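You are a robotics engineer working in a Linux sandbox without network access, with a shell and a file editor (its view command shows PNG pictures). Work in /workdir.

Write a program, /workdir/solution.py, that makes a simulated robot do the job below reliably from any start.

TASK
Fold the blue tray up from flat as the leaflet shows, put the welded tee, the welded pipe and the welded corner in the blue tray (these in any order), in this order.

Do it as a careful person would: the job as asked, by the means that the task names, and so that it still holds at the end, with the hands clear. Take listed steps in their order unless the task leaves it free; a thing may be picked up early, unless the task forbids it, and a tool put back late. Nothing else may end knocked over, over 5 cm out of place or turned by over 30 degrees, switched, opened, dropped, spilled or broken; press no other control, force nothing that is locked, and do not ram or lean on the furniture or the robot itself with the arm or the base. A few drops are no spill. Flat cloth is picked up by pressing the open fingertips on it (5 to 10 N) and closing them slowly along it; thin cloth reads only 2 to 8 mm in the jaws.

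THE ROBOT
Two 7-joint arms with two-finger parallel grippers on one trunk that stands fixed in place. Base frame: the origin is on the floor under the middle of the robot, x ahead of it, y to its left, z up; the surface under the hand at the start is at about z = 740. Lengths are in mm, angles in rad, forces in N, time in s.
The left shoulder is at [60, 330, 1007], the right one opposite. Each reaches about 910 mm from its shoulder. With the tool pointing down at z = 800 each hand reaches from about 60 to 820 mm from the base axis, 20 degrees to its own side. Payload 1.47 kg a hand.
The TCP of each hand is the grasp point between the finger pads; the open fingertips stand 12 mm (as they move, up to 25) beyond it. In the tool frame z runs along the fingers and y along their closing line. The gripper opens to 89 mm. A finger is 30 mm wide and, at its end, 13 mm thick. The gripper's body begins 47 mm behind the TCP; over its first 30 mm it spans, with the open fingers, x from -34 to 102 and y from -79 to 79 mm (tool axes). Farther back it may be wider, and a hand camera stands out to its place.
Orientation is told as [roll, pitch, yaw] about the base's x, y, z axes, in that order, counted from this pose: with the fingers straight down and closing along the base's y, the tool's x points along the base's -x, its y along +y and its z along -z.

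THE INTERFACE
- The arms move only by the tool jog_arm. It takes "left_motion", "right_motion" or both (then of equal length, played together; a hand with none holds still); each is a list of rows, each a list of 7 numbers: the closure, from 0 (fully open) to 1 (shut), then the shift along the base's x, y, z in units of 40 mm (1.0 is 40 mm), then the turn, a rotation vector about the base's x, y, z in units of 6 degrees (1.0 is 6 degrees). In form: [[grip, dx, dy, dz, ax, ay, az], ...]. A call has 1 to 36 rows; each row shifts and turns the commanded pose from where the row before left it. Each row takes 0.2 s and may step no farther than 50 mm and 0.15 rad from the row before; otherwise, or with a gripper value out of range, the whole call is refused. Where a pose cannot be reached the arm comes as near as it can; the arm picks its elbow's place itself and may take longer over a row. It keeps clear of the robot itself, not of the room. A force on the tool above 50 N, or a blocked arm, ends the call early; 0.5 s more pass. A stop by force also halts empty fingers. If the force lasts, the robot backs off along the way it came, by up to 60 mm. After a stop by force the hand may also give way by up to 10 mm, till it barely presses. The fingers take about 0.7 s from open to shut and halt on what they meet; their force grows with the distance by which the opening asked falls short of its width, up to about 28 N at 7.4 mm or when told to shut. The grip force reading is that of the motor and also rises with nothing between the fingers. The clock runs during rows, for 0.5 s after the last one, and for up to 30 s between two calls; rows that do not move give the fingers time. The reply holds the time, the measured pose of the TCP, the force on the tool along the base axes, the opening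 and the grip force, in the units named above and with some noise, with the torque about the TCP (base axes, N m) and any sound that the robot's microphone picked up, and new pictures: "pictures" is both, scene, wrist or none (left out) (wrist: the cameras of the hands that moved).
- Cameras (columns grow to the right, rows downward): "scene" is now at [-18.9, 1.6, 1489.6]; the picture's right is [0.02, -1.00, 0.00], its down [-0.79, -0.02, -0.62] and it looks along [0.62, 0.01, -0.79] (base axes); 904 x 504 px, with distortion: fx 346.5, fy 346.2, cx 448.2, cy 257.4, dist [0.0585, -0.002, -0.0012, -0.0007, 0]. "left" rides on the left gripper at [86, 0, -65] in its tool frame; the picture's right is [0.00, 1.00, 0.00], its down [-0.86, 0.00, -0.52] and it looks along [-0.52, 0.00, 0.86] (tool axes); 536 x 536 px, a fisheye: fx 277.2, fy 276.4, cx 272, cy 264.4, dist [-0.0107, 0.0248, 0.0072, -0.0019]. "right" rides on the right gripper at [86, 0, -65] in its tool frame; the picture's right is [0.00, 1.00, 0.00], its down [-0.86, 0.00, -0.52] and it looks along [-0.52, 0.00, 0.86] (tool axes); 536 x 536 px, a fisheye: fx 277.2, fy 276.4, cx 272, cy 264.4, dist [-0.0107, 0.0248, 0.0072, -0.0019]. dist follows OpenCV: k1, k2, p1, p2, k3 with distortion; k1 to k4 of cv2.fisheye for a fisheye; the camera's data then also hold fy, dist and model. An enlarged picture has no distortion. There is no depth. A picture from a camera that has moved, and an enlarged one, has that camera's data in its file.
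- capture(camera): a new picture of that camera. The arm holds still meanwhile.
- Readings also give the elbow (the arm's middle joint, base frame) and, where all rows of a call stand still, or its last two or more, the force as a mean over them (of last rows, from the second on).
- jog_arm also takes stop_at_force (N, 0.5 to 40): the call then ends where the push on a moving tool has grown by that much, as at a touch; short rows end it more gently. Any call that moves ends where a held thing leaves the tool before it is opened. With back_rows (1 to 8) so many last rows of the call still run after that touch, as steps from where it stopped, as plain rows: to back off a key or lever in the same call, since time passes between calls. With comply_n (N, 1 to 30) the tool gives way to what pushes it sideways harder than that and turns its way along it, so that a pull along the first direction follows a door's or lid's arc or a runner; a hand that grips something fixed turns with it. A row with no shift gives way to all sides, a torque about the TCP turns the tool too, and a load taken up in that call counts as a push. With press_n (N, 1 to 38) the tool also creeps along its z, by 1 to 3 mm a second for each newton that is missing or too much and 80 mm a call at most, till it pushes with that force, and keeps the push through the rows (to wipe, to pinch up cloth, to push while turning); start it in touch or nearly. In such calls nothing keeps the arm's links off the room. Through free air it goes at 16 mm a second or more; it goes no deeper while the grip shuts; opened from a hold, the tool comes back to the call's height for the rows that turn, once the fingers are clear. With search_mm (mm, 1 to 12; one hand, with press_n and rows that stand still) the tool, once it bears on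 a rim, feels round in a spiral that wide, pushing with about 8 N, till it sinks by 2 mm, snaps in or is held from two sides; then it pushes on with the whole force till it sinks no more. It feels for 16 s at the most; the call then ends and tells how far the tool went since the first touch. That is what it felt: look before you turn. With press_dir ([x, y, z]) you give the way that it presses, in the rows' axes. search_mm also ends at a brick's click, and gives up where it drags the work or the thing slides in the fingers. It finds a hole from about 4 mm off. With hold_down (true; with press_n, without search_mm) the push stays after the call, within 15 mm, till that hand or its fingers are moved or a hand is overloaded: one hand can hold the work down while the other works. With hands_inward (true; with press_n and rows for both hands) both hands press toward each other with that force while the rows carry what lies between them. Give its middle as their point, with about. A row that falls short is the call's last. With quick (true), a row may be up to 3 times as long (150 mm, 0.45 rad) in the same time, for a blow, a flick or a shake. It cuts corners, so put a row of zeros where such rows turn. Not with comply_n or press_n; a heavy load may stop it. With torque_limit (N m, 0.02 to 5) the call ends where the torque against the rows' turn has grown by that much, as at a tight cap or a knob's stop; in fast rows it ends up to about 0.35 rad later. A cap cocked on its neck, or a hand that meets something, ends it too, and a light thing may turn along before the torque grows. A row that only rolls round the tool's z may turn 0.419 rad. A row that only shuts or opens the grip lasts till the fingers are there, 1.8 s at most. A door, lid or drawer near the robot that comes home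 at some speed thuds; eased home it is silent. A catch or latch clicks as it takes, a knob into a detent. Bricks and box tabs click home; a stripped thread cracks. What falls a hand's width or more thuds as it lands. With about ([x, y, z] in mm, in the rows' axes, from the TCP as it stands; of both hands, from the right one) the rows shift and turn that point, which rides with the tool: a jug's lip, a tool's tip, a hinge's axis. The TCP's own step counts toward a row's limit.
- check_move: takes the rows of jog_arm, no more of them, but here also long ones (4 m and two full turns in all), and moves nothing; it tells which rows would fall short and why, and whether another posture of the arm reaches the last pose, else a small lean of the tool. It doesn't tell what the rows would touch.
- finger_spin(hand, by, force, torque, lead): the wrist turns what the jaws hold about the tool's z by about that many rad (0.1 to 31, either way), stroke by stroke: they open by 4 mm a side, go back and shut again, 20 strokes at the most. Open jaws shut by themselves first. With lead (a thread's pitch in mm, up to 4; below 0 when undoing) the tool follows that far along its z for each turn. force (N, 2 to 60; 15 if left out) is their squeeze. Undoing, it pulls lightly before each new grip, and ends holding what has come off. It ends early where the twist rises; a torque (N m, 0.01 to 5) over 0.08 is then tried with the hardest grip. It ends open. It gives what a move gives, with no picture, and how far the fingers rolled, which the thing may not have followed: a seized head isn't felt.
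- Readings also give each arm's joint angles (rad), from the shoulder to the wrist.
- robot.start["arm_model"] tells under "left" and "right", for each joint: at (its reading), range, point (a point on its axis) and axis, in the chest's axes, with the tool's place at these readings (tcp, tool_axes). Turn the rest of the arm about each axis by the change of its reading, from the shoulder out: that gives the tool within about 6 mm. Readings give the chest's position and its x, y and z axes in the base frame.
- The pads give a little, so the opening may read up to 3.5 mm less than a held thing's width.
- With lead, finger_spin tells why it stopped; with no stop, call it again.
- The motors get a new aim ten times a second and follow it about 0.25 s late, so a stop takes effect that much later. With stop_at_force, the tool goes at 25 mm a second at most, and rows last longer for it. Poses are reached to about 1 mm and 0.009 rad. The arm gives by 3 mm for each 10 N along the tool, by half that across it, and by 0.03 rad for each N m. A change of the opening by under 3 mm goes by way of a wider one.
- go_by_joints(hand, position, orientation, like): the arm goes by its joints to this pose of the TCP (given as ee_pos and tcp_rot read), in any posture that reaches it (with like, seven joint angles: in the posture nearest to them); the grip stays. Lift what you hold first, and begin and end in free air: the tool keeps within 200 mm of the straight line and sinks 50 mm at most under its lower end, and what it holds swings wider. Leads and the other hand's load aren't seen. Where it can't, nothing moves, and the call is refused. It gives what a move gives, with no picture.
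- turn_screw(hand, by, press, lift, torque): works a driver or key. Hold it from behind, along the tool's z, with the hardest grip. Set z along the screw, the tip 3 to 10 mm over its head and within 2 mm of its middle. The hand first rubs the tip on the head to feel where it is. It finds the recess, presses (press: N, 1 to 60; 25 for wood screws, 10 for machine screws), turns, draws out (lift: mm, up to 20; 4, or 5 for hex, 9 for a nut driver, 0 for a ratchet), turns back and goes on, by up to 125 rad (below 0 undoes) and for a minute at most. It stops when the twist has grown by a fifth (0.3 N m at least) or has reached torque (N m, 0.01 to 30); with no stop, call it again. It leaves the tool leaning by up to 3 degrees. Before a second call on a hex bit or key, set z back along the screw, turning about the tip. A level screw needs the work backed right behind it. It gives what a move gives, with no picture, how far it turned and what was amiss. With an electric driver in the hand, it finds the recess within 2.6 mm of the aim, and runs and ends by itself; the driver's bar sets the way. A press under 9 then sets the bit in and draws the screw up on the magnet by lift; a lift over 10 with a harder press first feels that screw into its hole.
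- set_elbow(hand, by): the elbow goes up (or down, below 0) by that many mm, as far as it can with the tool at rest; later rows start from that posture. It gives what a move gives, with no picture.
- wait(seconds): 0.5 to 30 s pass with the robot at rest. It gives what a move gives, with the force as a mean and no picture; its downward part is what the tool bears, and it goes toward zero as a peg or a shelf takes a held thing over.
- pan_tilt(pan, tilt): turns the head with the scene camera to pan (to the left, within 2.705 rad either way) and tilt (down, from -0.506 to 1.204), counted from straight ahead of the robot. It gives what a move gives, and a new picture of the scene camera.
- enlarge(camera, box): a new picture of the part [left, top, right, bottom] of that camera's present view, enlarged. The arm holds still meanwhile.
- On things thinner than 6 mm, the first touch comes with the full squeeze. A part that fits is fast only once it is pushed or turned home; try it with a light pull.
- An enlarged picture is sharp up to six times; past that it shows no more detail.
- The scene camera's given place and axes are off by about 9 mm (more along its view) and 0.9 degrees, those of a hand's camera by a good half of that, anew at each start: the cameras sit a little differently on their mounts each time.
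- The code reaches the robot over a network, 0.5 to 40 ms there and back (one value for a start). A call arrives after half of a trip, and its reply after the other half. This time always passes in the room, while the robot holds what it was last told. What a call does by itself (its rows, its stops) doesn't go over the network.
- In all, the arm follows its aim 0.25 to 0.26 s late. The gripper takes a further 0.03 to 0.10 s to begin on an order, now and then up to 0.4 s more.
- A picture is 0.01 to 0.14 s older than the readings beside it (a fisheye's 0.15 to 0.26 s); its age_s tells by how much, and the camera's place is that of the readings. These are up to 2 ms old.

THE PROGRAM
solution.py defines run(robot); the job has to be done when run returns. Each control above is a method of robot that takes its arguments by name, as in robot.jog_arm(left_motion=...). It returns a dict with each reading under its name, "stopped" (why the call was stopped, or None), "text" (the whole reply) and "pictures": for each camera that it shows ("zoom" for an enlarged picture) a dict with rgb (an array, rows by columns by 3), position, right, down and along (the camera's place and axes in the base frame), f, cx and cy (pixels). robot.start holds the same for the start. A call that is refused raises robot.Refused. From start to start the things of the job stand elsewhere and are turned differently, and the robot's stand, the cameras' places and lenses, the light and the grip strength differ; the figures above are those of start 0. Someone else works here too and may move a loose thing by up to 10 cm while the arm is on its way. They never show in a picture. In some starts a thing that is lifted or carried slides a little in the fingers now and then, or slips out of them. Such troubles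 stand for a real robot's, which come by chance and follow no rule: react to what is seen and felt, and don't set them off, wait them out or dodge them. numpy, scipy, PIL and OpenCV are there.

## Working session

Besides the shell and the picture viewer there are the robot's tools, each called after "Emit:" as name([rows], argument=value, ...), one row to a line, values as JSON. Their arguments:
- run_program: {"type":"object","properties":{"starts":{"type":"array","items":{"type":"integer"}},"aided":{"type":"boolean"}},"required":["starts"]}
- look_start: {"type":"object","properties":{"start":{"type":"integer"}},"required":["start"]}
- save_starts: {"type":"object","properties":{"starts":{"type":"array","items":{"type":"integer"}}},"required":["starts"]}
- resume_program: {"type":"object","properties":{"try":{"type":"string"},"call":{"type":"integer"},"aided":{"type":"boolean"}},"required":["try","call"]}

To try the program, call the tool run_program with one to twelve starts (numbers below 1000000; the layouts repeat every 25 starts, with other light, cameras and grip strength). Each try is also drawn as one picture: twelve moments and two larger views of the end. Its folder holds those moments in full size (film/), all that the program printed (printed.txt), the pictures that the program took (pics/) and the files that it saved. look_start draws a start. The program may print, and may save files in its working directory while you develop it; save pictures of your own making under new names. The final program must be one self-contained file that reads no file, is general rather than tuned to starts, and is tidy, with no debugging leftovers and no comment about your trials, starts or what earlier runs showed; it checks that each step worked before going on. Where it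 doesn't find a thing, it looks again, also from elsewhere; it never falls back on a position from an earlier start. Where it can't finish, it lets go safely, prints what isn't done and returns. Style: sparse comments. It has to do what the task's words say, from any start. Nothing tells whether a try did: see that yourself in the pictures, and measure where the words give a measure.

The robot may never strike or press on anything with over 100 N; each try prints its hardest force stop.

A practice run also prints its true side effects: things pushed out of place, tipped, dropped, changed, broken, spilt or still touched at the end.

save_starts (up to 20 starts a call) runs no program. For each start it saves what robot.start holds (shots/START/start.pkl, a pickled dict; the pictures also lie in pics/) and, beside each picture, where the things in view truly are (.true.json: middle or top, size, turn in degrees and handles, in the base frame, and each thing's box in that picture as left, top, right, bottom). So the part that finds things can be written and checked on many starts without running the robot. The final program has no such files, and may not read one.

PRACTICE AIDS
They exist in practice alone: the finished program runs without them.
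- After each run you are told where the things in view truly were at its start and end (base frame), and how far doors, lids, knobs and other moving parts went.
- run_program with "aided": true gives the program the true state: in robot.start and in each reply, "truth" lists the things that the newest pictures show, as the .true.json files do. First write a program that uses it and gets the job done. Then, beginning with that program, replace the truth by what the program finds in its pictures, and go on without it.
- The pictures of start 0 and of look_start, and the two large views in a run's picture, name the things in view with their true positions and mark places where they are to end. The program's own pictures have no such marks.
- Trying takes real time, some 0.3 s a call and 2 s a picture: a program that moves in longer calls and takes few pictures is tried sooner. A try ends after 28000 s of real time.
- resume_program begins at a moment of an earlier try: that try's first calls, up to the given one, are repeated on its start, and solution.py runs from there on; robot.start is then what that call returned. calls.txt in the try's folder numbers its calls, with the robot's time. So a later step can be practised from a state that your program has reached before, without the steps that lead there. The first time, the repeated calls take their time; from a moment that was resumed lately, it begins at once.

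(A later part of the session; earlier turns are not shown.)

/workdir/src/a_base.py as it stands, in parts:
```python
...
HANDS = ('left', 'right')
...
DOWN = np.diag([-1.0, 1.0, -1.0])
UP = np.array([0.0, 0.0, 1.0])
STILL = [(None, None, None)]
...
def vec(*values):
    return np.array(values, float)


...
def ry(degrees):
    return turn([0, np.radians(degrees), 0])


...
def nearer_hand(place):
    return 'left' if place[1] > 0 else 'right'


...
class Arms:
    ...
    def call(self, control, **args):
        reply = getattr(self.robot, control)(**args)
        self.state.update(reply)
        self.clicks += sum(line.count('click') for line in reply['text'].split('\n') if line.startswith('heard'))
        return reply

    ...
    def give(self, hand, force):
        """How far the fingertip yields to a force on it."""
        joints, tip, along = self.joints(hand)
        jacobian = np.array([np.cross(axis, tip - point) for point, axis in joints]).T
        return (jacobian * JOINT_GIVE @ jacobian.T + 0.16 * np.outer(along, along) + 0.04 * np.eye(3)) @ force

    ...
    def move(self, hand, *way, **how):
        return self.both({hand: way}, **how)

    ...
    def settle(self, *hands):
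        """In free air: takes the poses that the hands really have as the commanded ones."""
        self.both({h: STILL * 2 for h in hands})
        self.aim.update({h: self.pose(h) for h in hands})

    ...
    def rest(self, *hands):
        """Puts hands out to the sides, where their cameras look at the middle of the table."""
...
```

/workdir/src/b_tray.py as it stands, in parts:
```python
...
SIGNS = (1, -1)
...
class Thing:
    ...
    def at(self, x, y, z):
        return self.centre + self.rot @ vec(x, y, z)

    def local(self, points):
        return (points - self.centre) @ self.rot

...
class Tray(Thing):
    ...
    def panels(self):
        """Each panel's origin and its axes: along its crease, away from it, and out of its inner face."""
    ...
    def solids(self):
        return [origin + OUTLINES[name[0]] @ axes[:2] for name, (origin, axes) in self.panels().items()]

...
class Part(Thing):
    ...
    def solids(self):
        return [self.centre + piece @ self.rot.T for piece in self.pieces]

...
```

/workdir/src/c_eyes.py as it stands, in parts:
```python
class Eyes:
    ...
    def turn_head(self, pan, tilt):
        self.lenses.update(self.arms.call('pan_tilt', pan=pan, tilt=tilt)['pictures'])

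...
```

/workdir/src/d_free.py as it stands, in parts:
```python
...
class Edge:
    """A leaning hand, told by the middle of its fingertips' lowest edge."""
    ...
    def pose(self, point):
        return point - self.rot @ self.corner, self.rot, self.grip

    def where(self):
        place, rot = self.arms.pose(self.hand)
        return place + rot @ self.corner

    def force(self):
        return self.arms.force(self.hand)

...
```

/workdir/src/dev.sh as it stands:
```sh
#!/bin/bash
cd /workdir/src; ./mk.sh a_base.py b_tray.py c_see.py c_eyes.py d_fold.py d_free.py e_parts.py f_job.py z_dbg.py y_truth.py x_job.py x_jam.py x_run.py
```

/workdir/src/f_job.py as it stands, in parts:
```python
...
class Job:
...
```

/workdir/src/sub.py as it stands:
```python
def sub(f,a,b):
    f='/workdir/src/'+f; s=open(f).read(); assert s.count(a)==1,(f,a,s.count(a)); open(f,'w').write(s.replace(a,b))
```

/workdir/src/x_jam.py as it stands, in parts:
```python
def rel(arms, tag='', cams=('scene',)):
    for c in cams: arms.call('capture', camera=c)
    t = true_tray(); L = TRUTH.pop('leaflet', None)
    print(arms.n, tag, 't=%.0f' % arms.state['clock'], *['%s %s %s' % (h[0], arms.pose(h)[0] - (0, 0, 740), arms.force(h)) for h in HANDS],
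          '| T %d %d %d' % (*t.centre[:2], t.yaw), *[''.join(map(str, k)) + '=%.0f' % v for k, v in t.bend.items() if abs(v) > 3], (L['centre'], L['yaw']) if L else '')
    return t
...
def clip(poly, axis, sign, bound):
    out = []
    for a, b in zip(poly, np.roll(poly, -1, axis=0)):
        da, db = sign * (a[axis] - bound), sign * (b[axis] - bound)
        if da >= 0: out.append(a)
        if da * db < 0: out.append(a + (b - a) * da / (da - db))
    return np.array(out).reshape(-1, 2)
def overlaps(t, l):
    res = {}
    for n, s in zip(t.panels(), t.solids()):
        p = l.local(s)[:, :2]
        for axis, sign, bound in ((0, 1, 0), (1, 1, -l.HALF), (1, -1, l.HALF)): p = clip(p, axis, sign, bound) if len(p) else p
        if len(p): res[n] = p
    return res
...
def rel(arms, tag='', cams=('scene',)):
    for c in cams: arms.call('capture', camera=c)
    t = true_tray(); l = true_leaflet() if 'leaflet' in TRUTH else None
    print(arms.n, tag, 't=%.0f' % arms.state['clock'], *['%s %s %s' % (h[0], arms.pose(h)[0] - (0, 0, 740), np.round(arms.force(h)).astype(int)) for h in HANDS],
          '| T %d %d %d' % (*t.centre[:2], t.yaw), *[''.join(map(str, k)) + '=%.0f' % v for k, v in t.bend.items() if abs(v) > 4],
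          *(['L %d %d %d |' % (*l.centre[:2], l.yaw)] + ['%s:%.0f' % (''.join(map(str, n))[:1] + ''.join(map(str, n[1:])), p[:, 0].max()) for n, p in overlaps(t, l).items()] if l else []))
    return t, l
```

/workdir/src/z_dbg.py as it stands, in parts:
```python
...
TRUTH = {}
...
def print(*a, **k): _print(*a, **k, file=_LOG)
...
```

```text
truly, at the start (base frame, mm): blue tray middle [666.0, -18.0, 742.0], turned 92.0 degrees; welded tee middle [434.0, 114.0, 758.0], turned 158.0 degrees; blue tray inside top [662.0, -18.0, 744.0], turned 92.0 degrees; welded pipe middle [454.0, -385.0, 760.0], turned -40.0 degrees; welded corner middle [608.0, -392.0, 758.0], turned -89.0 degrees; blue tray left back ear middle [573.0, -155.0, 742.0], turned to 0.0 degrees (shut 90.0, open 0.0); blue tray left inner wall middle [672.0, -227.0, 742.0], turned to -0.0 degrees (shut 90.0, open 0.0); blue tray left wall top middle [671.0, -192.0, 742.0], turned to -0.0 degrees (shut 90.0, open 0.0); blue tray left outer wall middle [670.0, -158.0, 742.0], turned to -0.0 degrees (shut 90.0, open 0.0); blue tray right back ear middle [565.0, 114.0, 742.0], turned to -0.0 degrees (shut 90.0, open 0.0); blue tray back wall middle [567.0, -21.0, 742.0], turned to 0.0 degrees (shut 90.0, open 0.0); blue tray left front ear middle [766.0, -149.0, 743.0], turned to -0.0 degrees (shut 90.0, open 0.0); blue tray right outer wall middle [661.0, 122.0, 742.0], turned to -0.0 degrees (shut 90.0, open 0.0); blue tray right wall top middle [660.0, 157.0, 742.0], turned to -0.0 degrees (shut 90.0, open 0.0)
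truly, at the end (base frame, mm): blue tray middle [665.0, -17.0, 742.0], turned 92.0 degrees; welded tee middle [434.0, 114.0, 758.0], turned 158.0 degrees; blue tray inside top [661.0, -18.0, 744.0], turned 92.0 degrees; welded pipe middle [454.0, -385.0, 760.0], turned -40.0 degrees; welded corner middle [608.0, -392.0, 758.0], turned -89.0 degrees; long apron middle [604.0, -751.0, 767.0], turned 0.0 degrees; blue tray left inner wall middle [672.0, -227.0, 742.0], turned to -0.0 degrees (shut 90.0, open 0.0); blue tray left back ear middle [573.0, -155.0, 742.0], turned to 0.0 degrees (shut 90.0, open 0.0); blue tray right inner wall middle [659.0, 192.0, 742.0], turned to -0.0 degrees (shut 90.0, open 0.0); blue tray left wall top middle [671.0, -192.0, 742.0], turned to -0.0 degrees (shut 90.0, open 0.0); long apron middle [604.0, -797.0, 767.0], turned 0.0 degrees; blue tray right back ear middle [565.0, 114.0, 742.0], turned to -0.0 degrees (shut 90.0, open 0.0)
truly, parts that move: blue tray left back ear turns from 90 (shut) to 0 (open) degrees: 0 at the start, 0 to 0 on the way, 0 at the end; blue tray left inner wall turns from 90 (shut) to 0 (open) degrees: -0 at the start, -0 to -0 on the way, -0 at the end; blue tray left wall top turns from 90 (shut) to 0 (open) degrees: -0 at the start, -0 to -0 on the way, -0 at the end; blue tray left outer wall turns from 90 (shut) to 0 (open) degrees: -0 at the start, -0 to -0 on the way, -0 at the end; blue tray right back ear turns from 90 (shut) to 0 (open) degrees: -0 at the start, -0 to -0 on the way, -0 at the end; blue tray back wall turns from 90 (shut) to 0 (open) degrees: 0 at the start, 0 to 0 on the way, 0 at the end; blue tray left front ear turns from 90 (shut) to 0 (open) degrees: -0 at the start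, -0 to -0 on the way, -0 at the end; blue tray right outer wall turns from 90 (shut) to 0 (open) degrees: -0 at the start, -0 to -0 on the way, -0 at the end
Not done: the blank is stuck under the leaflet
672.4 -13.5 1.9 W 4  (array([809.4, -78.5, 740. ]), np.float64(15.5)) deep 39.33299465720169

start 20: the program ran to its end; ended at 935 s after 465 calls; force stops 0; side effects: none; picture: runs/082_start20/film.png
truly, at the start (base frame, mm): blue tray middle [547.0, -150.0, 741.0], turned 66.0 degrees; welded tee middle [499.0, 212.0, 758.0], turned 131.0 degrees; blue tray inside top [543.0, -148.0, 743.0], turned 66.0 degrees; welded pipe middle [448.0, -465.0, 760.0], turned 59.0 degrees; welded corner middle [760.0, -406.0, 758.0], turned -121.0 degrees; blue tray right back ear middle [513.0, 13.0, 741.0], turned to 0.0 degrees (shut 90.0, open 0.0); blue tray right outer wall middle [603.0, -22.0, 741.0], turned to 0.0 degrees (shut 90.0, open 0.0); blue tray right wall top middle [618.0, 10.0, 741.0], turned to 0.0 degrees (shut 90.0, open 0.0); blue tray right inner wall middle [631.0, 42.0, 741.0], turned to 0.0 degrees (shut 90.0, open 0.0); blue tray back wall middle [457.0, -110.0, 741.0], turned to 0.0 degrees (shut 90.0, open 0.0); blue tray right front ear middle [690.0, -66.0, 741.0], turned to 0.0 degrees (shut 90.0, open 0.0); blue tray front wall middle [636.0, -189.0, 741.0], turned to 0.0 degrees (shut 90.0, open 0.0); blue tray left inner wall middle [462.0, -341.0, 741.0], turned to 0.0 degrees (shut 90.0, open 0.0); blue tray left wall top middle [476.0, -309.0, 741.0], turned to 0.0 degrees (shut 90.0, open 0.0); blue tray left outer wall middle [490.0, -278.0, 741.0], turned to 0.0 degrees (shut 90.0, open 0.0); blue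 tray left back ear middle [403.0, -234.0, 741.0], turned to 0.0 degrees (shut 90.0, open 0.0)
truly, at the end (base frame, mm): blue tray middle [475.0, 38.0, 741.0], turned 91.0 degrees; welded tee middle [475.0, 93.0, 761.0], turned 91.0 degrees; blue tray inside top [471.0, 38.0, 743.0], turned 91.0 degrees; welded pipe middle [474.0, 38.0, 763.0], turned 159.0 degrees; welded corner middle [476.0, -17.0, 761.0], turned -89.0 degrees; blue tray right wall top middle [474.0, 143.0, 805.0], turned to 79.6 degrees (shut 90.0, open 0.0); blue tray right outer wall middle [474.0, 146.0, 773.0], turned to 89.6 degrees (shut 90.0, open 0.0); blue tray right back ear middle [434.0, 142.0, 774.0], turned to 89.6 degrees (shut 90.0, open 0.0); blue tray right inner wall middle [474.0, 139.0, 775.0], turned to 99.6 degrees (shut 90.0, open 0.0); blue tray right front ear middle [511.0, 143.0, 772.0], turned to 89.6 degrees (shut 90.0, open 0.0); blue tray left wall top middle [477.0, -68.0, 805.0], turned to 84.2 degrees (shut 90.0, open 0.0); long apron middle [604.0, -801.0, 767.0], turned 0.0 degrees
truly, parts that move: blue tray right back ear turns from 90 (shut) to 0 (open) degrees: 0 at the start, -3.3 to 152.7 on the way, 89.6 at the end; blue tray right outer wall turns from 90 (shut) to 0 (open) degrees: 0 at the start, -0.1 to 90.5 on the way, 89.6 at the end; blue tray right wall top turns from 90 (shut) to 0 (open) degrees: 0 at the start, -0.2 to 81.9 on the way, 79.6 at the end; blue tray right inner wall turns from 90 (shut) to 0 (open) degrees: 0 at the start, 0 to 133.9 on the way, 99.6 at the end; blue tray back wall turns from 90 (shut) to 0 (open) degrees: 0 at the start, -0.3 to 137.2 on the way, 85.4 at the end; blue tray right front ear turns from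 90 (shut) to 0 (open) degrees: 0 at the start, -6 to 154.5 on the way, 89.6 at the end; blue tray front wall turns from 90 (shut) to 0 (open) degrees: 0 at the start, 0 to 138.9 on the way, 88.7 at the end; blue tray left inner wall turns from 90 (shut) to 0 (open) degrees: 0 at the start, 0 to 129.3 on the way, 95.1 at the end
   inside corner/None(476 -20 271) tee/0(475 92 181) pipe/None(474 36 121)

start 21: the program ran to its end; ended at 16 s after 8 calls; force stops 0; side effects: none; picture: runs/082_start21/film.png
truly, at the start (base frame, mm): blue tray middle [599.0, 113.0, 743.0], turned -160.0 degrees; welded tee middle [627.0, 369.0, 758.0], turned 68.0 degrees; blue tray inside top [601.0, 109.0, 744.0], turned -160.0 degrees; welded pipe middle [649.0, -265.0, 760.0], turned -180.0 degrees; welded corner middle [643.0, -149.0, 758.0], turned 75.0 degrees; blue tray right front ear middle [439.0, 156.0, 743.0], turned to -0.0 degrees (shut 90.0, open 0.0); blue tray front wall middle [565.0, 205.0, 744.0], turned to -0.0 degrees (shut 90.0, open 0.0); blue tray right back ear middle [507.0, -25.0, 742.0], turned to 0.2 degrees (shut 90.0, open 0.0); blue tray right outer wall middle [468.0, 64.0, 742.0], turned to 0.3 degrees (shut 90.0, open 0.0); blue tray back wall middle [634.0, 21.0, 743.0], turned to 1.8 degrees (shut 90.0, open 0.0); blue tray right wall top middle [436.0, 52.0, 742.0], turned to -0.0 degrees (shut 90.0, open 0.0); leaflet middle [837.0, -17.0, 873.0], turned -92.0 degrees; blue tray right inner wall middle [403.0, 40.0, 742.0], turned to -0.0 degrees (shut 90.0, open 0.0); blue tray left front ear middle [692.0, 250.0, 745.0], turned to -0.0 degrees (shut 90.0, open 0.0); blue tray left outer wall middle [731.0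, 162.0, 743.0], turned to -0.2 degrees (shut 90.0, open 0.0)
truly, at the end (base frame, mm): blue tray middle [600.0, 113.0, 743.0], turned -160.0 degrees; welded tee middle [627.0, 369.0, 758.0], turned 68.0 degrees; blue tray inside top [601.0, 110.0, 744.0], turned -160.0 degrees; welded pipe middle [649.0, -265.0, 760.0], turned -180.0 degrees; welded corner middle [643.0, -149.0, 758.0], turned 75.0 degrees; blue tray front wall middle [566.0, 205.0, 744.0], turned to -0.0 degrees (shut 90.0, open 0.0); long apron middle [654.0, -701.0, 767.0], turned 0.0 degrees; blue tray right front ear middle [440.0, 157.0, 743.0], turned to -0.0 degrees (shut 90.0, open 0.0); blue tray left front ear middle [693.0, 251.0, 745.0], turned to -0.0 degrees (shut 90.0, open 0.0); long apron middle [654.0, -747.0, 767.0], turned 0.0 degrees
truly, parts that move: blue tray right front ear turns from 90 (shut) to 0 (open) degrees: -0 at the start, -0 to -0 on the way, -0 at the end; blue tray front wall turns from 90 (shut) to 0 (open) degrees: -0 at the start, -0 to -0 on the way, -0 at the end; blue tray right back ear turns from 90 (shut) to 0 (open) degrees: 0.2 at the start, 0.2 to 0.2 on the way, 0.2 at the end; blue tray right outer wall turns from 90 (shut) to 0 (open) degrees: 0.3 at the start, 0.3 to 0.3 on the way, 0.3 at the end; blue tray back wall turns from 90 (shut) to 0 (open) degrees: 1.8 at the start, 1.7 to 1.8 on the way, 1.7 at the end; blue tray right wall top turns from 90 (shut) to 0 (open) degrees: -0 at the start, -0 to -0 on the way, -0 at the end; blue tray right inner wall turns from 90 (shut) to 0 (open) degrees: -0 at the start, -0 to -0 on the way, -0 at the end; blue tray left front ear turns from 90 (shut) to 0 (open) degrees: -0 at the start,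 -0 to -0 on the way, -0 at the end
Not done: the blank is stuck under the leaflet
606.6 92.3 -70.2 W 1 (array([750.2, -35.8, 740. ]), np.float64(-2.0)) deep 94.14283626087737

start 22: the program ran to its end; ended at 21 s after 9 calls; force stops 0; side effects: none; picture: runs/082_start22/film.png
truly, at the start (base frame, mm): blue tray middle [597.0, 22.0, 743.0], turned -138.0 degrees; welded tee middle [548.0, 405.0, 758.0], turned -66.0 degrees; blue tray inside top [599.0, 19.0, 745.0], turned -138.0 degrees; welded pipe middle [683.0, -272.0, 760.0], turned 153.0 degrees; welded corner middle [650.0, -200.0, 758.0], turned -83.0 degrees; blue tray left front ear middle [632.0, 184.0, 741.0], turned to 0.0 degrees (shut 90.0, open 0.0); blue tray front wall middle [531.0, 95.0, 741.0], turned to 1.6 degrees (shut 90.0, open 0.0); blue tray left outer wall middle [700.0, 116.0, 744.0], turned to 0.5 degrees (shut 90.0, open 0.0); blue tray left wall top middle [726.0, 139.0, 744.0], turned to 1.0 degrees (shut 90.0, open 0.0); blue tray left inner wall middle [752.0, 162.0, 746.0], turned to 1.0 degrees (shut 90.0, open 0.0); blue tray right front ear middle [432.0, 3.0, 742.0], turned to 0.1 degrees (shut 90.0, open 0.0); blue tray right inner wall middle [441.0, -118.0, 743.0], turned to 0.0 degrees (shut 90.0, open 0.0); blue tray left back ear middle [761.0, 41.0, 746.0], turned to 1.1 degrees (shut 90.0, open 0.0); blue tray right wall top middle [467.0, -95.0, 743.0], turned to 0.0 degrees (shut 90.0, open 0.0); blue tray back wall middle [662.0, -51.0, 746.0], turned to -1.0 degrees (shut 90.0, open 0.0); blue tray right outer wall middle [493.0, -72.0, 743.0], turned to -0.0 degrees (shut 90.0, open 0.0)
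truly, at the end (base frame, mm): blue tray middle [591.0, 28.0, 743.0], turned -140.0 degrees; welded tee middle [548.0, 405.0, 758.0], turned -66.0 degrees; blue tray inside top [593.0, 25.0, 745.0], turned -140.0 degrees; welded pipe middle [683.0, -272.0, 760.0], turned 153.0 degrees; welded corner middle [650.0, -200.0, 758.0], turned -83.0 degrees; long apron middle [604.0, -651.0, 767.0], turned 0.0 degrees; long apron middle [604.0, -697.0, 767.0], turned 0.0 degrees; long rib middle [604.0, -743.0, 767.0], turned 0.0 degrees; blue tray left front ear middle [632.0, 188.0, 742.0], turned to 0.0 degrees (shut 90.0, open 0.0); blue tray right back ear middle [550.0, -133.0, 745.0], turned to -0.0 degrees (shut 90.0, open 0.0); long rib middle [604.0, -789.0, 767.0], turned 0.0 degrees; blue tray right inner wall middle [431.0, -107.0, 743.0], turned to 0.0 degrees (shut 90.0, open 0.0); blue tray front wall middle [528.0, 103.0, 742.0], turned to 1.2 degrees (shut 90.0, open 0.0)
truly, parts that move: blue tray left front ear turns from 90 (shut) to 0 (open) degrees: 0 at the start, 0 to 0 on the way, 0 at the end; blue tray front wall turns from 90 (shut) to 0 (open) degrees: 1.6 at the start, 1.2 to 1.6 on the way, 1.2 at the end; blue tray left outer wall turns from 90 (shut) to 0 (open) degrees: 0.5 at the start, 0.5 to 0.5 on the way, 0.5 at the end; blue tray left wall top turns from 90 (shut) to 0 (open) degrees: 1 at the start, 0.9 to 1 on the way, 0.9 at the end; blue tray left inner wall turns from 90 (shut) to 0 (open) degrees: 1 at the start, 1 to 1 on the way, 1 at the end; blue tray right front ear turns from 90 (shut) to 0 (open) degrees: 0.1 at the start, 0 to 0.1 on the way, 0 at the end; blue tray right inner wall turns from 90 (shut) to 0 (open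) degrees: 0 at the start, 0 to 0 on the way, 0 at the end; blue tray left back ear turns from 90 (shut) to 0 (open) degrees: 1.1 at the start, 1.1 to 1.1 on the way, 1.1 at the end
Not done: the blank is stuck under the leaflet
582.8 18.1 -49.2 W - (array([775.5, -37.2, 740. ]), np.float64(9.0)) deep 50.94417393693122

start 23: the program ran to its end; ended at 1063 s after 549 calls; force stops 0; side effects: none; picture: runs/082_start23/film.png
truly, at the start (base frame, mm): blue tray middle [602.0, 44.0, 741.0], turned -122.0 degrees; welded tee middle [503.0, 324.0, 758.0], turned 70.0 degrees; blue tray inside top [606.0, 42.0, 743.0], turned -122.0 degrees; welded pipe middle [770.0, -210.0, 760.0], turned 68.0 degrees; welded corner middle [608.0, -288.0, 758.0], turned 113.0 degrees; blue tray front wall middle [519.0, 97.0, 741.0], turned to 0.0 degrees (shut 90.0, open 0.0); blue tray left front ear middle [592.0, 210.0, 741.0], turned to 0.0 degrees (shut 90.0, open 0.0); blue tray right front ear middle [448.0, -18.0, 741.0], turned to 0.0 degrees (shut 90.0, open 0.0); long apron middle [604.0, -701.0, 767.0], turned 0.0 degrees; blue tray left outer wall middle [677.0, 163.0, 741.0], turned to 0.0 degrees (shut 90.0, open 0.0); long apron middle [604.0, -747.0, 767.0], turned 0.0 degrees; blue tray left wall top middle [695.0, 192.0, 741.0], turned to 0.0 degrees (shut 90.0, open 0.0); blue tray right outer wall middle [528.0, -74.0, 741.0], turned to 0.0 degrees (shut 90.0, open 0.0); blue tray left inner wall middle [713.0, 221.0, 741.0], turned to 0.0 degrees (shut 90.0, open 0.0); long rib middle [604.0, -793.0, 767.0], turned 0.0 degrees
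truly, at the end (base frame, mm): blue tray middle [471.0, 36.0, 741.0], turned -90.0 degrees; welded tee middle [469.0, 90.0, 761.0], turned 90.0 degrees; blue tray inside top [475.0, 36.0, 743.0], turned -90.0 degrees; welded pipe middle [470.0, 32.0, 759.0], turned 0.0 degrees; welded corner middle [470.0, -20.0, 761.0], turned 180.0 degrees; long apron middle [604.0, -701.0, 767.0], turned 0.0 degrees; blue tray left wall top middle [471.0, 141.0, 805.0], turned to 81.1 degrees (shut 90.0, open 0.0); blue tray left outer wall middle [471.0, 144.0, 773.0], turned to 89.6 degrees (shut 90.0, open 0.0); blue tray left front ear middle [432.0, 141.0, 774.0], turned to 89.6 degrees (shut 90.0, open 0.0); blue tray left inner wall middle [471.0, 137.0, 775.0], turned to 98.2 degrees (shut 90.0, open 0.0); blue tray left back ear middle [510.0, 141.0, 774.0], turned to 89.6 degrees (shut 90.0, open 0.0); long apron middle [604.0, -747.0, 767.0], turned 0.0 degrees; blue tray right wall top middle [471.0, -70.0, 805.0], turned to 79.6 degrees (shut 90.0, open 0.0); long rib middle [604.0, -793.0, 767.0], turned 0.0 degrees; blue tray right outer wall middle [471.0, -73.0, 773.0], turned to 89.6 degrees (shut 90.0, open 0.0)
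truly, parts that move: blue tray front wall turns from 90 (shut) to 0 (open) degrees: 0 at the start, -0.4 to 136.2 on the way, 86.5 at the end; blue tray left front ear turns from 90 (shut) to 0 (open) degrees: 0 at the start, -2.2 to 152.5 on the way, 89.6 at the end; blue tray right front ear turns from 90 (shut) to 0 (open) degrees: 0 at the start, -2.2 to 154.9 on the way, 89.6 at the end; blue tray left outer wall turns from 90 (shut) to 0 (open) degrees: 0 at the start, -0.1 to 90.4 on the way, 89.6 at the end; blue tray left wall top turns from 90 (shut) to 0 (open) degrees: 0 at the start, -0.6 to 85.1 on the way, 81.1 at the end; blue tray right outer wall turns from 90 (shut) to 0 (open) degrees: 0 at the start, -0.1 to 90.5 on the way, 89.6 at the end; blue tray left inner wall turns from 90 (shut) to 0 (open) degrees: 0 at the start, -0.1 to 132.4 on the way, 98.2 at the end; blue tray right inner wall turns from 90 (shut) to 0 (open) degrees: 0 at the start, -0.1 to 131.9 on the way, 99.7 at the end
   inside pipe/0(469 33 180) tee/0(469 92 180) corner/None(471 -21 180)
```

```bash
cd /workdir; python3 - <<'E'
import cv2, numpy as np
ims=[]
for s in (14,17,18,19,21,22):
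    i=cv2.imread(f'runs/082_start{s}/top0.png')[30:470,60:640]; i=cv2.resize(i,None,fx=.85,fy=.85); cv2.putText(i,str(s),(10,30),0,1,(0,0,255),2); ims.append(i)
cv2.imwrite('/tmp/m.png',np.vstack([np.hstack(ims[:3]),np.hstack(ims[3:])]))
E
```

```text
(no output)
```

View /tmp/m.png

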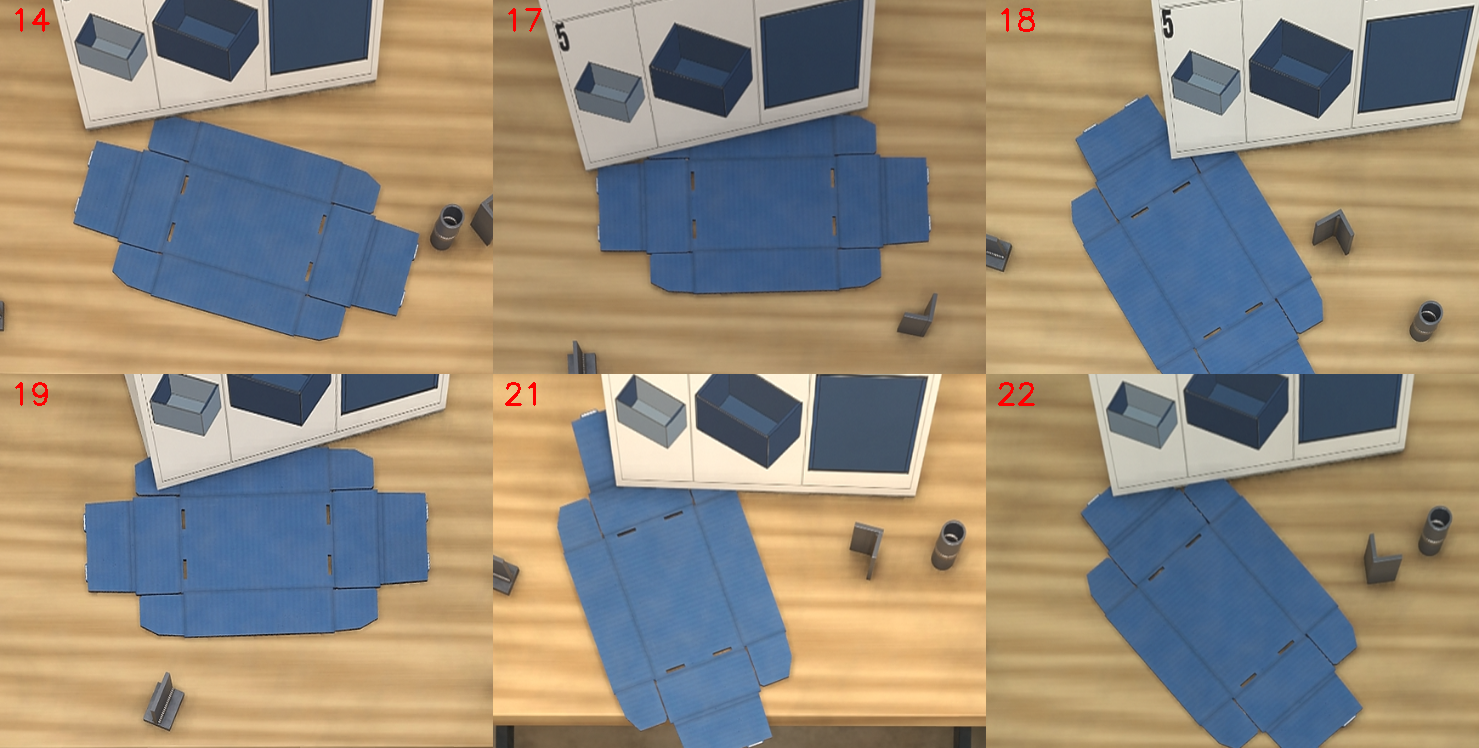

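```bash
cd /workdir; grep -E '\| T' runs/081_start8/log.txt | awk 'NR%3==1' | sed 's/hook.*| T/T/' | cut -c1-110 | head -40; grep -E '\| T' runs/081_start9/log.txt | awk 'NR%6==1' | cut -c1-170 | head -14
```

```text
8  t=12 l [440.1 459.9 260. ] [0 0 0] r [ 440.5 -459.7  260.4] [0 0 0] | T 574 90 62
22 s t=34 T 577 97 61 L 740 -2 4 w:4 e:45 o:26 s:30 i:77
30 s t=42 T 583 97 63 L 740 -2 4 w:8 e:51 o:33 s:37 i:86
36 s t=48 T 576 105 66 L 750 24 7 e:37 o:19 s:23 i:72
43 p t=60 T 586 105 69 L 758 34 10 w:0 e:43 o:25 s:29 i:78
49 p t=71 T 589 114 70 L 767 48 11 e:38 o:20 s:24 i:73
55 p t=82 T 587 117 70 L 766 51 12 e:39 o:21 s:25 i:73
9  t=16 l [440.2 459.7 259.9] [1 0 1] r [ 439.6 -459.9  259.9] [ 0  0 -1] | T 564 167 -44
29 s t=42 hook [491  97] [-6.5  2.3  1.6] [6 4 3] tq 0.2 dy -0.1 f [731 157  12] [-4 -1  3] | T 568 167 -44 L 754 100 6 e:21 i:43
41 p t=61 hook [490  96] [-9.6  2.7  0.4] [30  6 18] tq -0.2 dy 0.4 f [735 156  13] [-33  -7  10] | T 569 164 -44 L 756 96 6 e:20 i:42
53 p t=105 hook [481  98] [-8.7  2.5  0.6] [30  7 22] tq -0.1 dy 1.3 f [734 156  13] [-34  -8  27] | T 562 164 -46 L 754 93 7 e:18 i:44
66 p t=125 hook [457 104] [-38.8  19.8  -3.1] [ 0  0 16] tq 0.0 dy -1.2 f [733 158  10] [-2 -1  3] | T 569 164 -44 L 758 96 6 e:18 i:40
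99 s t=168 hook [509  88] [4.1 1.  1.9] [-1 -2 10] tq 0.1 dy 0.0 f [734 149  10] [0 0 1] | T 576 166 -43 L 759 101 5 e:22 i:41
111 p t=181 hook [496  84] [-8.6  2.3  1. ] [15  6  8] tq 0.2 dy -0.3 f [732 146  12] [-13  -4   2] | T 572 155 -42 L 754 92 5 e:22 i:39
123 p t=210 hook [491  87] [-10.4   1.7   0.1] [30  3 24] tq -0.0 dy 0.7 f [736 148  14] [-36  -8  20] | T 569 155 -43 L 755 89 6 e:21 i:41
147 end t=253 l [440.4 459.7 260. ] [0 0 0] r [ 439.9 -459.4  259.9] [ 0 -1  0] | T 574 163 -41 L 757 103 6 | e11:22 i1:39
```

```bash
cd /workdir/src; cat > x_run.py <<'E'
def MAIN(robot):
    job = Job(robot); arms = job.arms
    arms.rest(*HANDS); job.eyes.turn_head(0, 0.9)
    t, l = rel(arms)
    for k, v in TRUTH.items():
        if 'foot_top_z' in v and not k.startswith(('welded', 'long')): print('    ', k, v['centre'], v['foot_top_z'], v['tilt'])
    ov = overlaps(t, l); print({n: np.round(p).astype(int).tolist() for n, p in ov.items()})
    t0 = _time.time(); arms.call('wait', seconds=30); arms.call('wait', seconds=30); print('real', _time.time() - t0)
    t, l = rel(arms)
    best = None
    for n, s in zip(t.panels(), t.solids()):
        if n not in ov or n[0] == 'strip': continue
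        p = clip(clip(l.local(s)[:, :2], 0, -1, -6), 0, 1, -7)
        if len(p) and np.ptp(p[:, 1]) > 20 and (best is None or np.ptp(p[:, 1]) < best[0]): best = np.ptp(p[:, 1]), n, l.at(-8, (p[:, 1].min() + p[:, 1].max()) / 2, 0)
    print(best)
    spot = best[2]; hand = nearer_hand(spot)
    e = Edge(arms, hand, -l.rot[:, 0], 25, 0); e.corner = vec(-15, 0, 24.5)
    e.rot = l.rot @ ry(-25) @ DOWN
    e.corner = max((vec(s * 15, 0, 24.5) for s in SIGNS), key=lambda c: -(e.rot @ c)[2])
    for name, p in (('panel', spot - l.rot[:, 0] * 22), ('floor', t.at(0, 0, 0))):
        arms.move(hand, e.pose(p + UP * 120), e.pose(p + UP * 15)); arms.settle(hand)
        for f in (3, 10, 20, 30, 40, 30, 10, 3):
            arms.move(hand, e.pose(p + UP * 3.5 - arms.give(hand, UP * f)), *STILL * 4, step=3)
            print(name, np.round(e.where() - p, 2).tolist(), arms.force(hand))
        arms.move(hand, e.pose(p + UP * 120))
    arms.rest(hand); rel(arms)
E
./dev.sh
```

```text
(no output)
```

```bash
cd /workdir/src; export PYTHONPATH=/workdir/src; python3 - <<'E'
from sub import sub
sub('x_run.py','0, -1, -6), 0, 1, -7)','0, -1, -26), 0, 1, -27)')
sub('x_run.py','l.at(-8, (p','l.at(-26, (p')
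sub('x_run.py','spot - l.rot[:, 0] * 22','spot')
E
./dev.sh
```

```text
(no output)
```

Emit:
run_program(starts=[0,19,18], aided=true)

```text
start 0: the program ran to its end; ended at 13 s after 7 calls; force stops 0; side effects: none; picture: runs/083_start0/film.png
truly, at the start (base frame, mm): blue tray middle [618.0, -36.0, 743.0], turned 74.0 degrees; welded tee middle [564.0, 298.0, 758.0], turned 31.0 degrees; blue tray inside top [614.0, -35.0, 744.0], turned 74.0 degrees; welded pipe middle [548.0, -401.0, 760.0], turned -156.0 degrees; welded corner middle [609.0, -439.0, 758.0], turned -97.0 degrees; blue tray right back ear middle [562.0, 120.0, 742.0], turned to 0.4 degrees (shut 90.0, open 0.0); blue tray back wall middle [524.0, -9.0, 742.0], turned to 0.0 degrees (shut 90.0, open 0.0); blue tray right outer wall middle [656.0, 99.0, 742.0], turned to 0.2 degrees (shut 90.0, open 0.0); blue tray right wall top middle [666.0, 133.0, 742.0], turned to 0.0 degrees (shut 90.0, open 0.0); blue tray left back ear middle [488.0, -139.0, 743.0], turned to -0.0 degrees (shut 90.0, open 0.0); blue tray right inner wall middle [675.0, 166.0, 742.0], turned to 0.0 degrees (shut 90.0, open 0.0); blue tray left inner wall middle [561.0, -237.0, 744.0], turned to -0.0 degrees (shut 90.0, open 0.0); blue tray left outer wall middle [580.0, -171.0, 744.0], turned to -0.3 degrees (shut 90.0, open 0.0); blue tray right front ear middle [748.0, 68.0, 743.0], turned to 1.5 degrees (shut 90.0, open 0.0); blue tray left wall top middle [571.0, -204.0, 744.0], turned to -0.0 degrees (shut 90.0, open 0.0); blue tray front wall middle [713.0, -62.0, 743.0], turned to 0.3 degrees (shut 90.0, open 0.0)
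truly, at the end (base frame, mm): blue tray middle [618.0, -36.0, 743.0], turned 74.0 degrees; welded tee middle [564.0, 298.0, 758.0], turned 31.0 degrees; blue tray inside top [614.0, -35.0, 744.0], turned 74.0 degrees; welded pipe middle [548.0, -401.0, 760.0], turned -156.0 degrees; welded corner middle [609.0, -439.0, 758.0], turned -97.0 degrees; blue tray left inner wall middle [561.0, -237.0, 744.0], turned to -0.0 degrees (shut 90.0, open 0.0); blue tray left wall top middle [571.0, -204.0, 744.0], turned to -0.0 degrees (shut 90.0, open 0.0); long apron middle [604.0, -751.0, 767.0], turned 0.0 degrees; blue tray left outer wall middle [580.0, -171.0, 744.0], turned to -0.3 degrees (shut 90.0, open 0.0); blue tray left back ear middle [488.0, -139.0, 743.0], turned to -0.0 degrees (shut 90.0, open 0.0); blue tray left front ear middle [675.0, -192.0, 744.0], turned to -0.0 degrees (shut 90.0, open 0.0); long apron middle [604.0, -797.0, 767.0], turned 0.0 degrees; blue tray right back ear middle [562.0, 120.0, 742.0], turned to 0.4 degrees (shut 90.0, open 0.0)
truly, parts that move: blue tray right back ear turns from 90 (shut) to 0 (open) degrees: 0.4 at the start, 0.4 to 0.4 on the way, 0.4 at the end; blue tray back wall turns from 90 (shut) to 0 (open) degrees: 0 at the start, 0 to 0 on the way, 0 at the end; blue tray right outer wall turns from 90 (shut) to 0 (open) degrees: 0.2 at the start, 0.2 to 0.2 on the way, 0.2 at the end; blue tray right wall top turns from 90 (shut) to 0 (open) degrees: 0 at the start, 0 to 0 on the way, 0 at the end; blue tray left back ear turns from 90 (shut) to 0 (open) degrees: -0 at the start, -0 to -0 on the way, -0 at the end; blue tray right inner wall turns from 90 (shut) to 0 (open) degrees: 0 at the start, 0 to 0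 on the way, 0 at the end; blue tray left inner wall turns from 90 (shut) to 0 (open) degrees: -0 at the start, -0 to -0 on the way, -0 at the end; blue tray left outer wall turns from 90 (shut) to 0 (open) degrees: -0.3 at the start, -0.3 to -0.3 on the way, -0.3 at the end

start 19: the program ran to its end; ended at 12 s after 7 calls; force stops 0; side effects: none; picture: runs/083_start19/film.png
truly, at the start (base frame, mm): blue tray middle [666.0, -18.0, 742.0], turned 92.0 degrees; welded tee middle [434.0, 114.0, 758.0], turned 158.0 degrees; blue tray inside top [662.0, -18.0, 744.0], turned 92.0 degrees; welded pipe middle [454.0, -385.0, 760.0], turned -40.0 degrees; welded corner middle [608.0, -392.0, 758.0], turned -89.0 degrees; blue tray left back ear middle [573.0, -155.0, 742.0], turned to 0.0 degrees (shut 90.0, open 0.0); blue tray left inner wall middle [672.0, -227.0, 742.0], turned to -0.0 degrees (shut 90.0, open 0.0); blue tray left wall top middle [671.0, -192.0, 742.0], turned to -0.0 degrees (shut 90.0, open 0.0); blue tray left outer wall middle [670.0, -158.0, 742.0], turned to -0.0 degrees (shut 90.0, open 0.0); blue tray right back ear middle [565.0, 114.0, 742.0], turned to -0.0 degrees (shut 90.0, open 0.0); blue tray back wall middle [567.0, -21.0, 742.0], turned to 0.0 degrees (shut 90.0, open 0.0); blue tray left front ear middle [766.0, -149.0, 743.0], turned to -0.0 degrees (shut 90.0, open 0.0); blue tray right outer wall middle [661.0, 122.0, 742.0], turned to -0.0 degrees (shut 90.0, open 0.0); blue tray right wall top middle [660.0, 157.0, 742.0], turned to -0.0 degrees (shut 90.0, open 0.0)
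truly, at the end (base frame, mm): blue tray middle [665.0, -17.0, 742.0], turned 92.0 degrees; welded tee middle [434.0, 114.0, 758.0], turned 158.0 degrees; blue tray inside top [661.0, -18.0, 744.0], turned 92.0 degrees; welded pipe middle [454.0, -385.0, 760.0], turned -40.0 degrees; welded corner middle [608.0, -392.0, 758.0], turned -89.0 degrees; long apron middle [604.0, -751.0, 767.0], turned 0.0 degrees; blue tray left inner wall middle [672.0, -227.0, 742.0], turned to -0.0 degrees (shut 90.0, open 0.0); blue tray left back ear middle [573.0, -155.0, 742.0], turned to 0.0 degrees (shut 90.0, open 0.0); blue tray right inner wall middle [659.0, 192.0, 742.0], turned to -0.0 degrees (shut 90.0, open 0.0); blue tray left wall top middle [671.0, -192.0, 742.0], turned to -0.0 degrees (shut 90.0, open 0.0); long apron middle [604.0, -797.0, 767.0], turned 0.0 degrees; blue tray right back ear middle [565.0, 114.0, 742.0], turned to -0.0 degrees (shut 90.0, open 0.0)
truly, parts that move: blue tray left back ear turns from 90 (shut) to 0 (open) degrees: 0 at the start, 0 to 0 on the way, 0 at the end; blue tray left inner wall turns from 90 (shut) to 0 (open) degrees: -0 at the start, -0 to -0 on the way, -0 at the end; blue tray left wall top turns from 90 (shut) to 0 (open) degrees: -0 at the start, -0 to -0 on the way, -0 at the end; blue tray left outer wall turns from 90 (shut) to 0 (open) degrees: -0 at the start, -0 to -0 on the way, -0 at the end; blue tray right back ear turns from 90 (shut) to 0 (open) degrees: -0 at the start, -0 to -0 on the way, -0 at the end; blue tray back wall turns from 90 (shut) to 0 (open) degrees: 0 at the start, 0 to 0 on the way, 0 at the end; blue tray left front ear turns from 90 (shut) to 0 (open) degrees: -0 at the start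, -0 to -0 on the way, -0 at the end; blue tray right outer wall turns from 90 (shut) to 0 (open) degrees: -0 at the start, -0 to -0 on the way, -0 at the end

start 18: the program ran to its end; ended at 118 s after 35 calls; force stops 0; side effects: none; picture: runs/083_start18/film.png
truly, at the start (base frame, mm): blue tray middle [551.0, 49.0, 742.0], turned -149.0 degrees; welded tee middle [564.0, 349.0, 758.0], turned -109.0 degrees; blue tray inside top [554.0, 45.0, 744.0], turned -149.0 degrees; welded pipe middle [452.0, -275.0, 760.0], turned 109.0 degrees; welded corner middle [572.0, -144.0, 758.0], turned 118.0 degrees; blue tray front wall middle [501.0, 133.0, 742.0], turned to 0.6 degrees (shut 90.0, open 0.0); blue tray right back ear middle [486.0, -104.0, 742.0], turned to -0.0 degrees (shut 90.0, open 0.0); blue tray right front ear middle [386.0, 62.0, 742.0], turned to 0.0 degrees (shut 90.0, open 0.0); blue tray right outer wall middle [431.0, -23.0, 742.0], turned to -0.0 degrees (shut 90.0, open 0.0); blue tray left front ear middle [617.0, 201.0, 742.0], turned to 0.1 degrees (shut 90.0, open 0.0); blue tray back wall middle [602.0, -35.0, 742.0], turned to -1.4 degrees (shut 90.0, open 0.0); blue tray right wall top middle [402.0, -41.0, 742.0], turned to -0.0 degrees (shut 90.0, open 0.0); leaflet middle [820.0, -110.0, 873.0], turned -82.0 degrees; blue tray right inner wall middle [372.0, -59.0, 742.0], turned to -0.0 degrees (shut 90.0, open 0.0); blue tray left outer wall middle [671.0, 121.0, 743.0], turned to 1.6 degrees (shut 90.0, open 0.0); blue tray left wall top middle [701.0, 139.0, 744.0], turned to -0.0 degrees (shut 90.0, open 0.0)
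truly, at the end (base frame, mm): blue tray middle [550.0, 50.0, 742.0], turned -150.0 degrees; welded tee middle [564.0, 349.0, 758.0], turned -109.0 degrees; blue tray inside top [552.0, 46.0, 744.0], turned -150.0 degrees; welded pipe middle [452.0, -275.0, 760.0], turned 109.0 degrees; welded corner middle [572.0, -144.0, 758.0], turned 118.0 degrees; blue tray left front ear middle [617.0, 201.0, 742.0], turned to 0.1 degrees (shut 90.0, open 0.0); blue tray front wall middle [500.0, 134.0, 742.0], turned to 0.6 degrees (shut 90.0, open 0.0); blue tray right back ear middle [483.0, -102.0, 742.0], turned to -0.0 degrees (shut 90.0, open 0.0); long apron middle [604.0, -801.0, 767.0], turned 0.0 degrees
truly, parts that move: blue tray front wall turns from 90 (shut) to 0 (open) degrees: 0.6 at the start, 0.6 to 0.6 on the way, 0.6 at the end; blue tray right back ear turns from 90 (shut) to 0 (open) degrees: -0 at the start, -0 to -0 on the way, -0 at the end; blue tray right front ear turns from 90 (shut) to 0 (open) degrees: 0 at the start, 0 to 0.1 on the way, 0.1 at the end; blue tray right outer wall turns from 90 (shut) to 0 (open) degrees: -0 at the start, -0 to 0.1 on the way, 0.1 at the end; blue tray left front ear turns from 90 (shut) to 0 (open) degrees: 0.1 at the start, 0.1 to 0.1 on the way, 0.1 at the end; blue tray back wall turns from 90 (shut) to 0 (open) degrees: -1.4 at the start, -1.5 to -1.3 on the way, -1.5 at the end; blue tray right wall top turns from 90 (shut) to 0 (open) degrees: -0 at the start, -0 to -0 on the way, -0 at the end; blue tray right inner wall turns from 90 (shut) to 0 (open) degrees: -0 at the start, -0 to -0 on the way, -0 at the end
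35  t=118 l [440.1 460.3 260.3] [ 0  1 -1] r [ 440.2 -460.1  260.2] [0 0 0] | T 550 50 -60 L 725 -123 8 | e11:47 o1:35 s1:40 i1:52
```

```bash
cd /workdir; cat runs/083_start18/log.txt | cut -c1-330; tail -5 runs/083_start0/log.txt
```

```text
6  t=8 l [440.1 460.  260.1] [ 1  0 -1] r [ 439.7 -460.1  260. ] [-1  0  1] | T 551 49 -59 L 726 -123 8 | e11:47 o1:35 s1:40 i1:46
     blue tray [551.0, 49.0, 742.0] [740.0, 744.0] 1
     leaflet [820.0, -110.0, 873.0] [740.0, 1005.0] 0
{('ear', 1, 1): [[0, 121], [30, 136], [47, 158], [32, 192], [27, 194], [0, 182]], ('outer', 1): [[0, 186], [35, 200], [31, 210], [0, 210]], ('strip', 1): [[28, 210], [31, 203], [40, 207], [39, 210]], ('inner', 1): [[37, 210], [39, 206], [46, 210]]}
real 19.464094638824463
9  t=70 l [440.1 460.  260.1] [0 0 0] r [ 439.7 -460.1  260. ] [ 0 -1  0] | T 551 49 -59 L 726 -123 8 | e11:47 o1:35 s1:40 i1:46
(np.float64(146.01023642027195), ('outer', 1), array([666.7, 118.6, 740. ]))
panel [-1.19, 1.1, 3.96] [-1.1  0.2  3.4]
panel [-1.28, 1.0, 3.64] [ 1.4 -0.7 10.1]
panel [-1.04, 1.09, 3.81] [ 3.5 -2.2 18.9]
panel [-1.13, 1.16, 3.68] [ 4.6 -2.1 27.2]
panel [-1.41, 1.14, 3.36] [ 8.4 -2.4 37.4]
panel [-1.53, 1.16, 3.48] [ 4.8 -1.9 28.9]
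panel [-1.34, 1.07, 3.74] [-1.   2.  11.8]
panel [-1.22, 1.0, 4.06] [-1.3 -0.3  2.9]
floor [-2.16, 0.73, 3.67] [-0.5 -0.2 -0.1]
floor [-2.5, 1.23, 3.36] [ 1.8 -0.6  4.9]
floor [-2.56, 1.29, 3.02] [ 3.7 -2.1 14.9]
floor [-2.72, 1.09, 2.6] [ 4.5 -1.4 27. ]
floor [-2.82, 1.16, 2.59] [ 8.5 -5.2 33.9]
floor [-2.98, 1.3, 2.7] [ 6.9 -4.6 22.8]
floor [-3.11, 1.37, 3.06] [ 0.8 -0.6  7.8]
floor [-3.06, 0.63, 3.47] [0.2 0.1 0.7]
35  t=118 l [440.1 460.3 260.3] [ 0  1 -1] r [ 440.2 -460.1  260.2] [0 0 0] | T 550 50 -60 L 725 -123 8 | e11:47 o1:35 s1:40 i1:52
  File "solution.py", line 1655, in overlaps
    p = l.local(s)[:, :2]
        ^^^^^^^
AttributeError: 'NoneType' object has no attribute 'local'
```

```bash
cd /workdir/src; cat > x_run.py <<'E'
def MAIN(robot):
    job = Job(robot); arms = job.arms
    _pk.dump(dict(TRUTH), open('t0.pkl', 'wb'))
    arms.rest(*HANDS); job.eyes.turn_head(0, 0.55)
    t, l = rel(arms); job.eyes.turn_head(0, 0.9); rel(arms)
    _pk.dump(dict(TRUTH), open('t1.pkl', 'wb'))
    for k in range(3): arms.call('wait', seconds=30); job.eyes.turn_head(0, 0.55 + k * .01); rel(arms)
    _pk.dump(dict(TRUTH), open('t2.pkl', 'wb'))
E
./dev.sh
```

```text
(no output)
```

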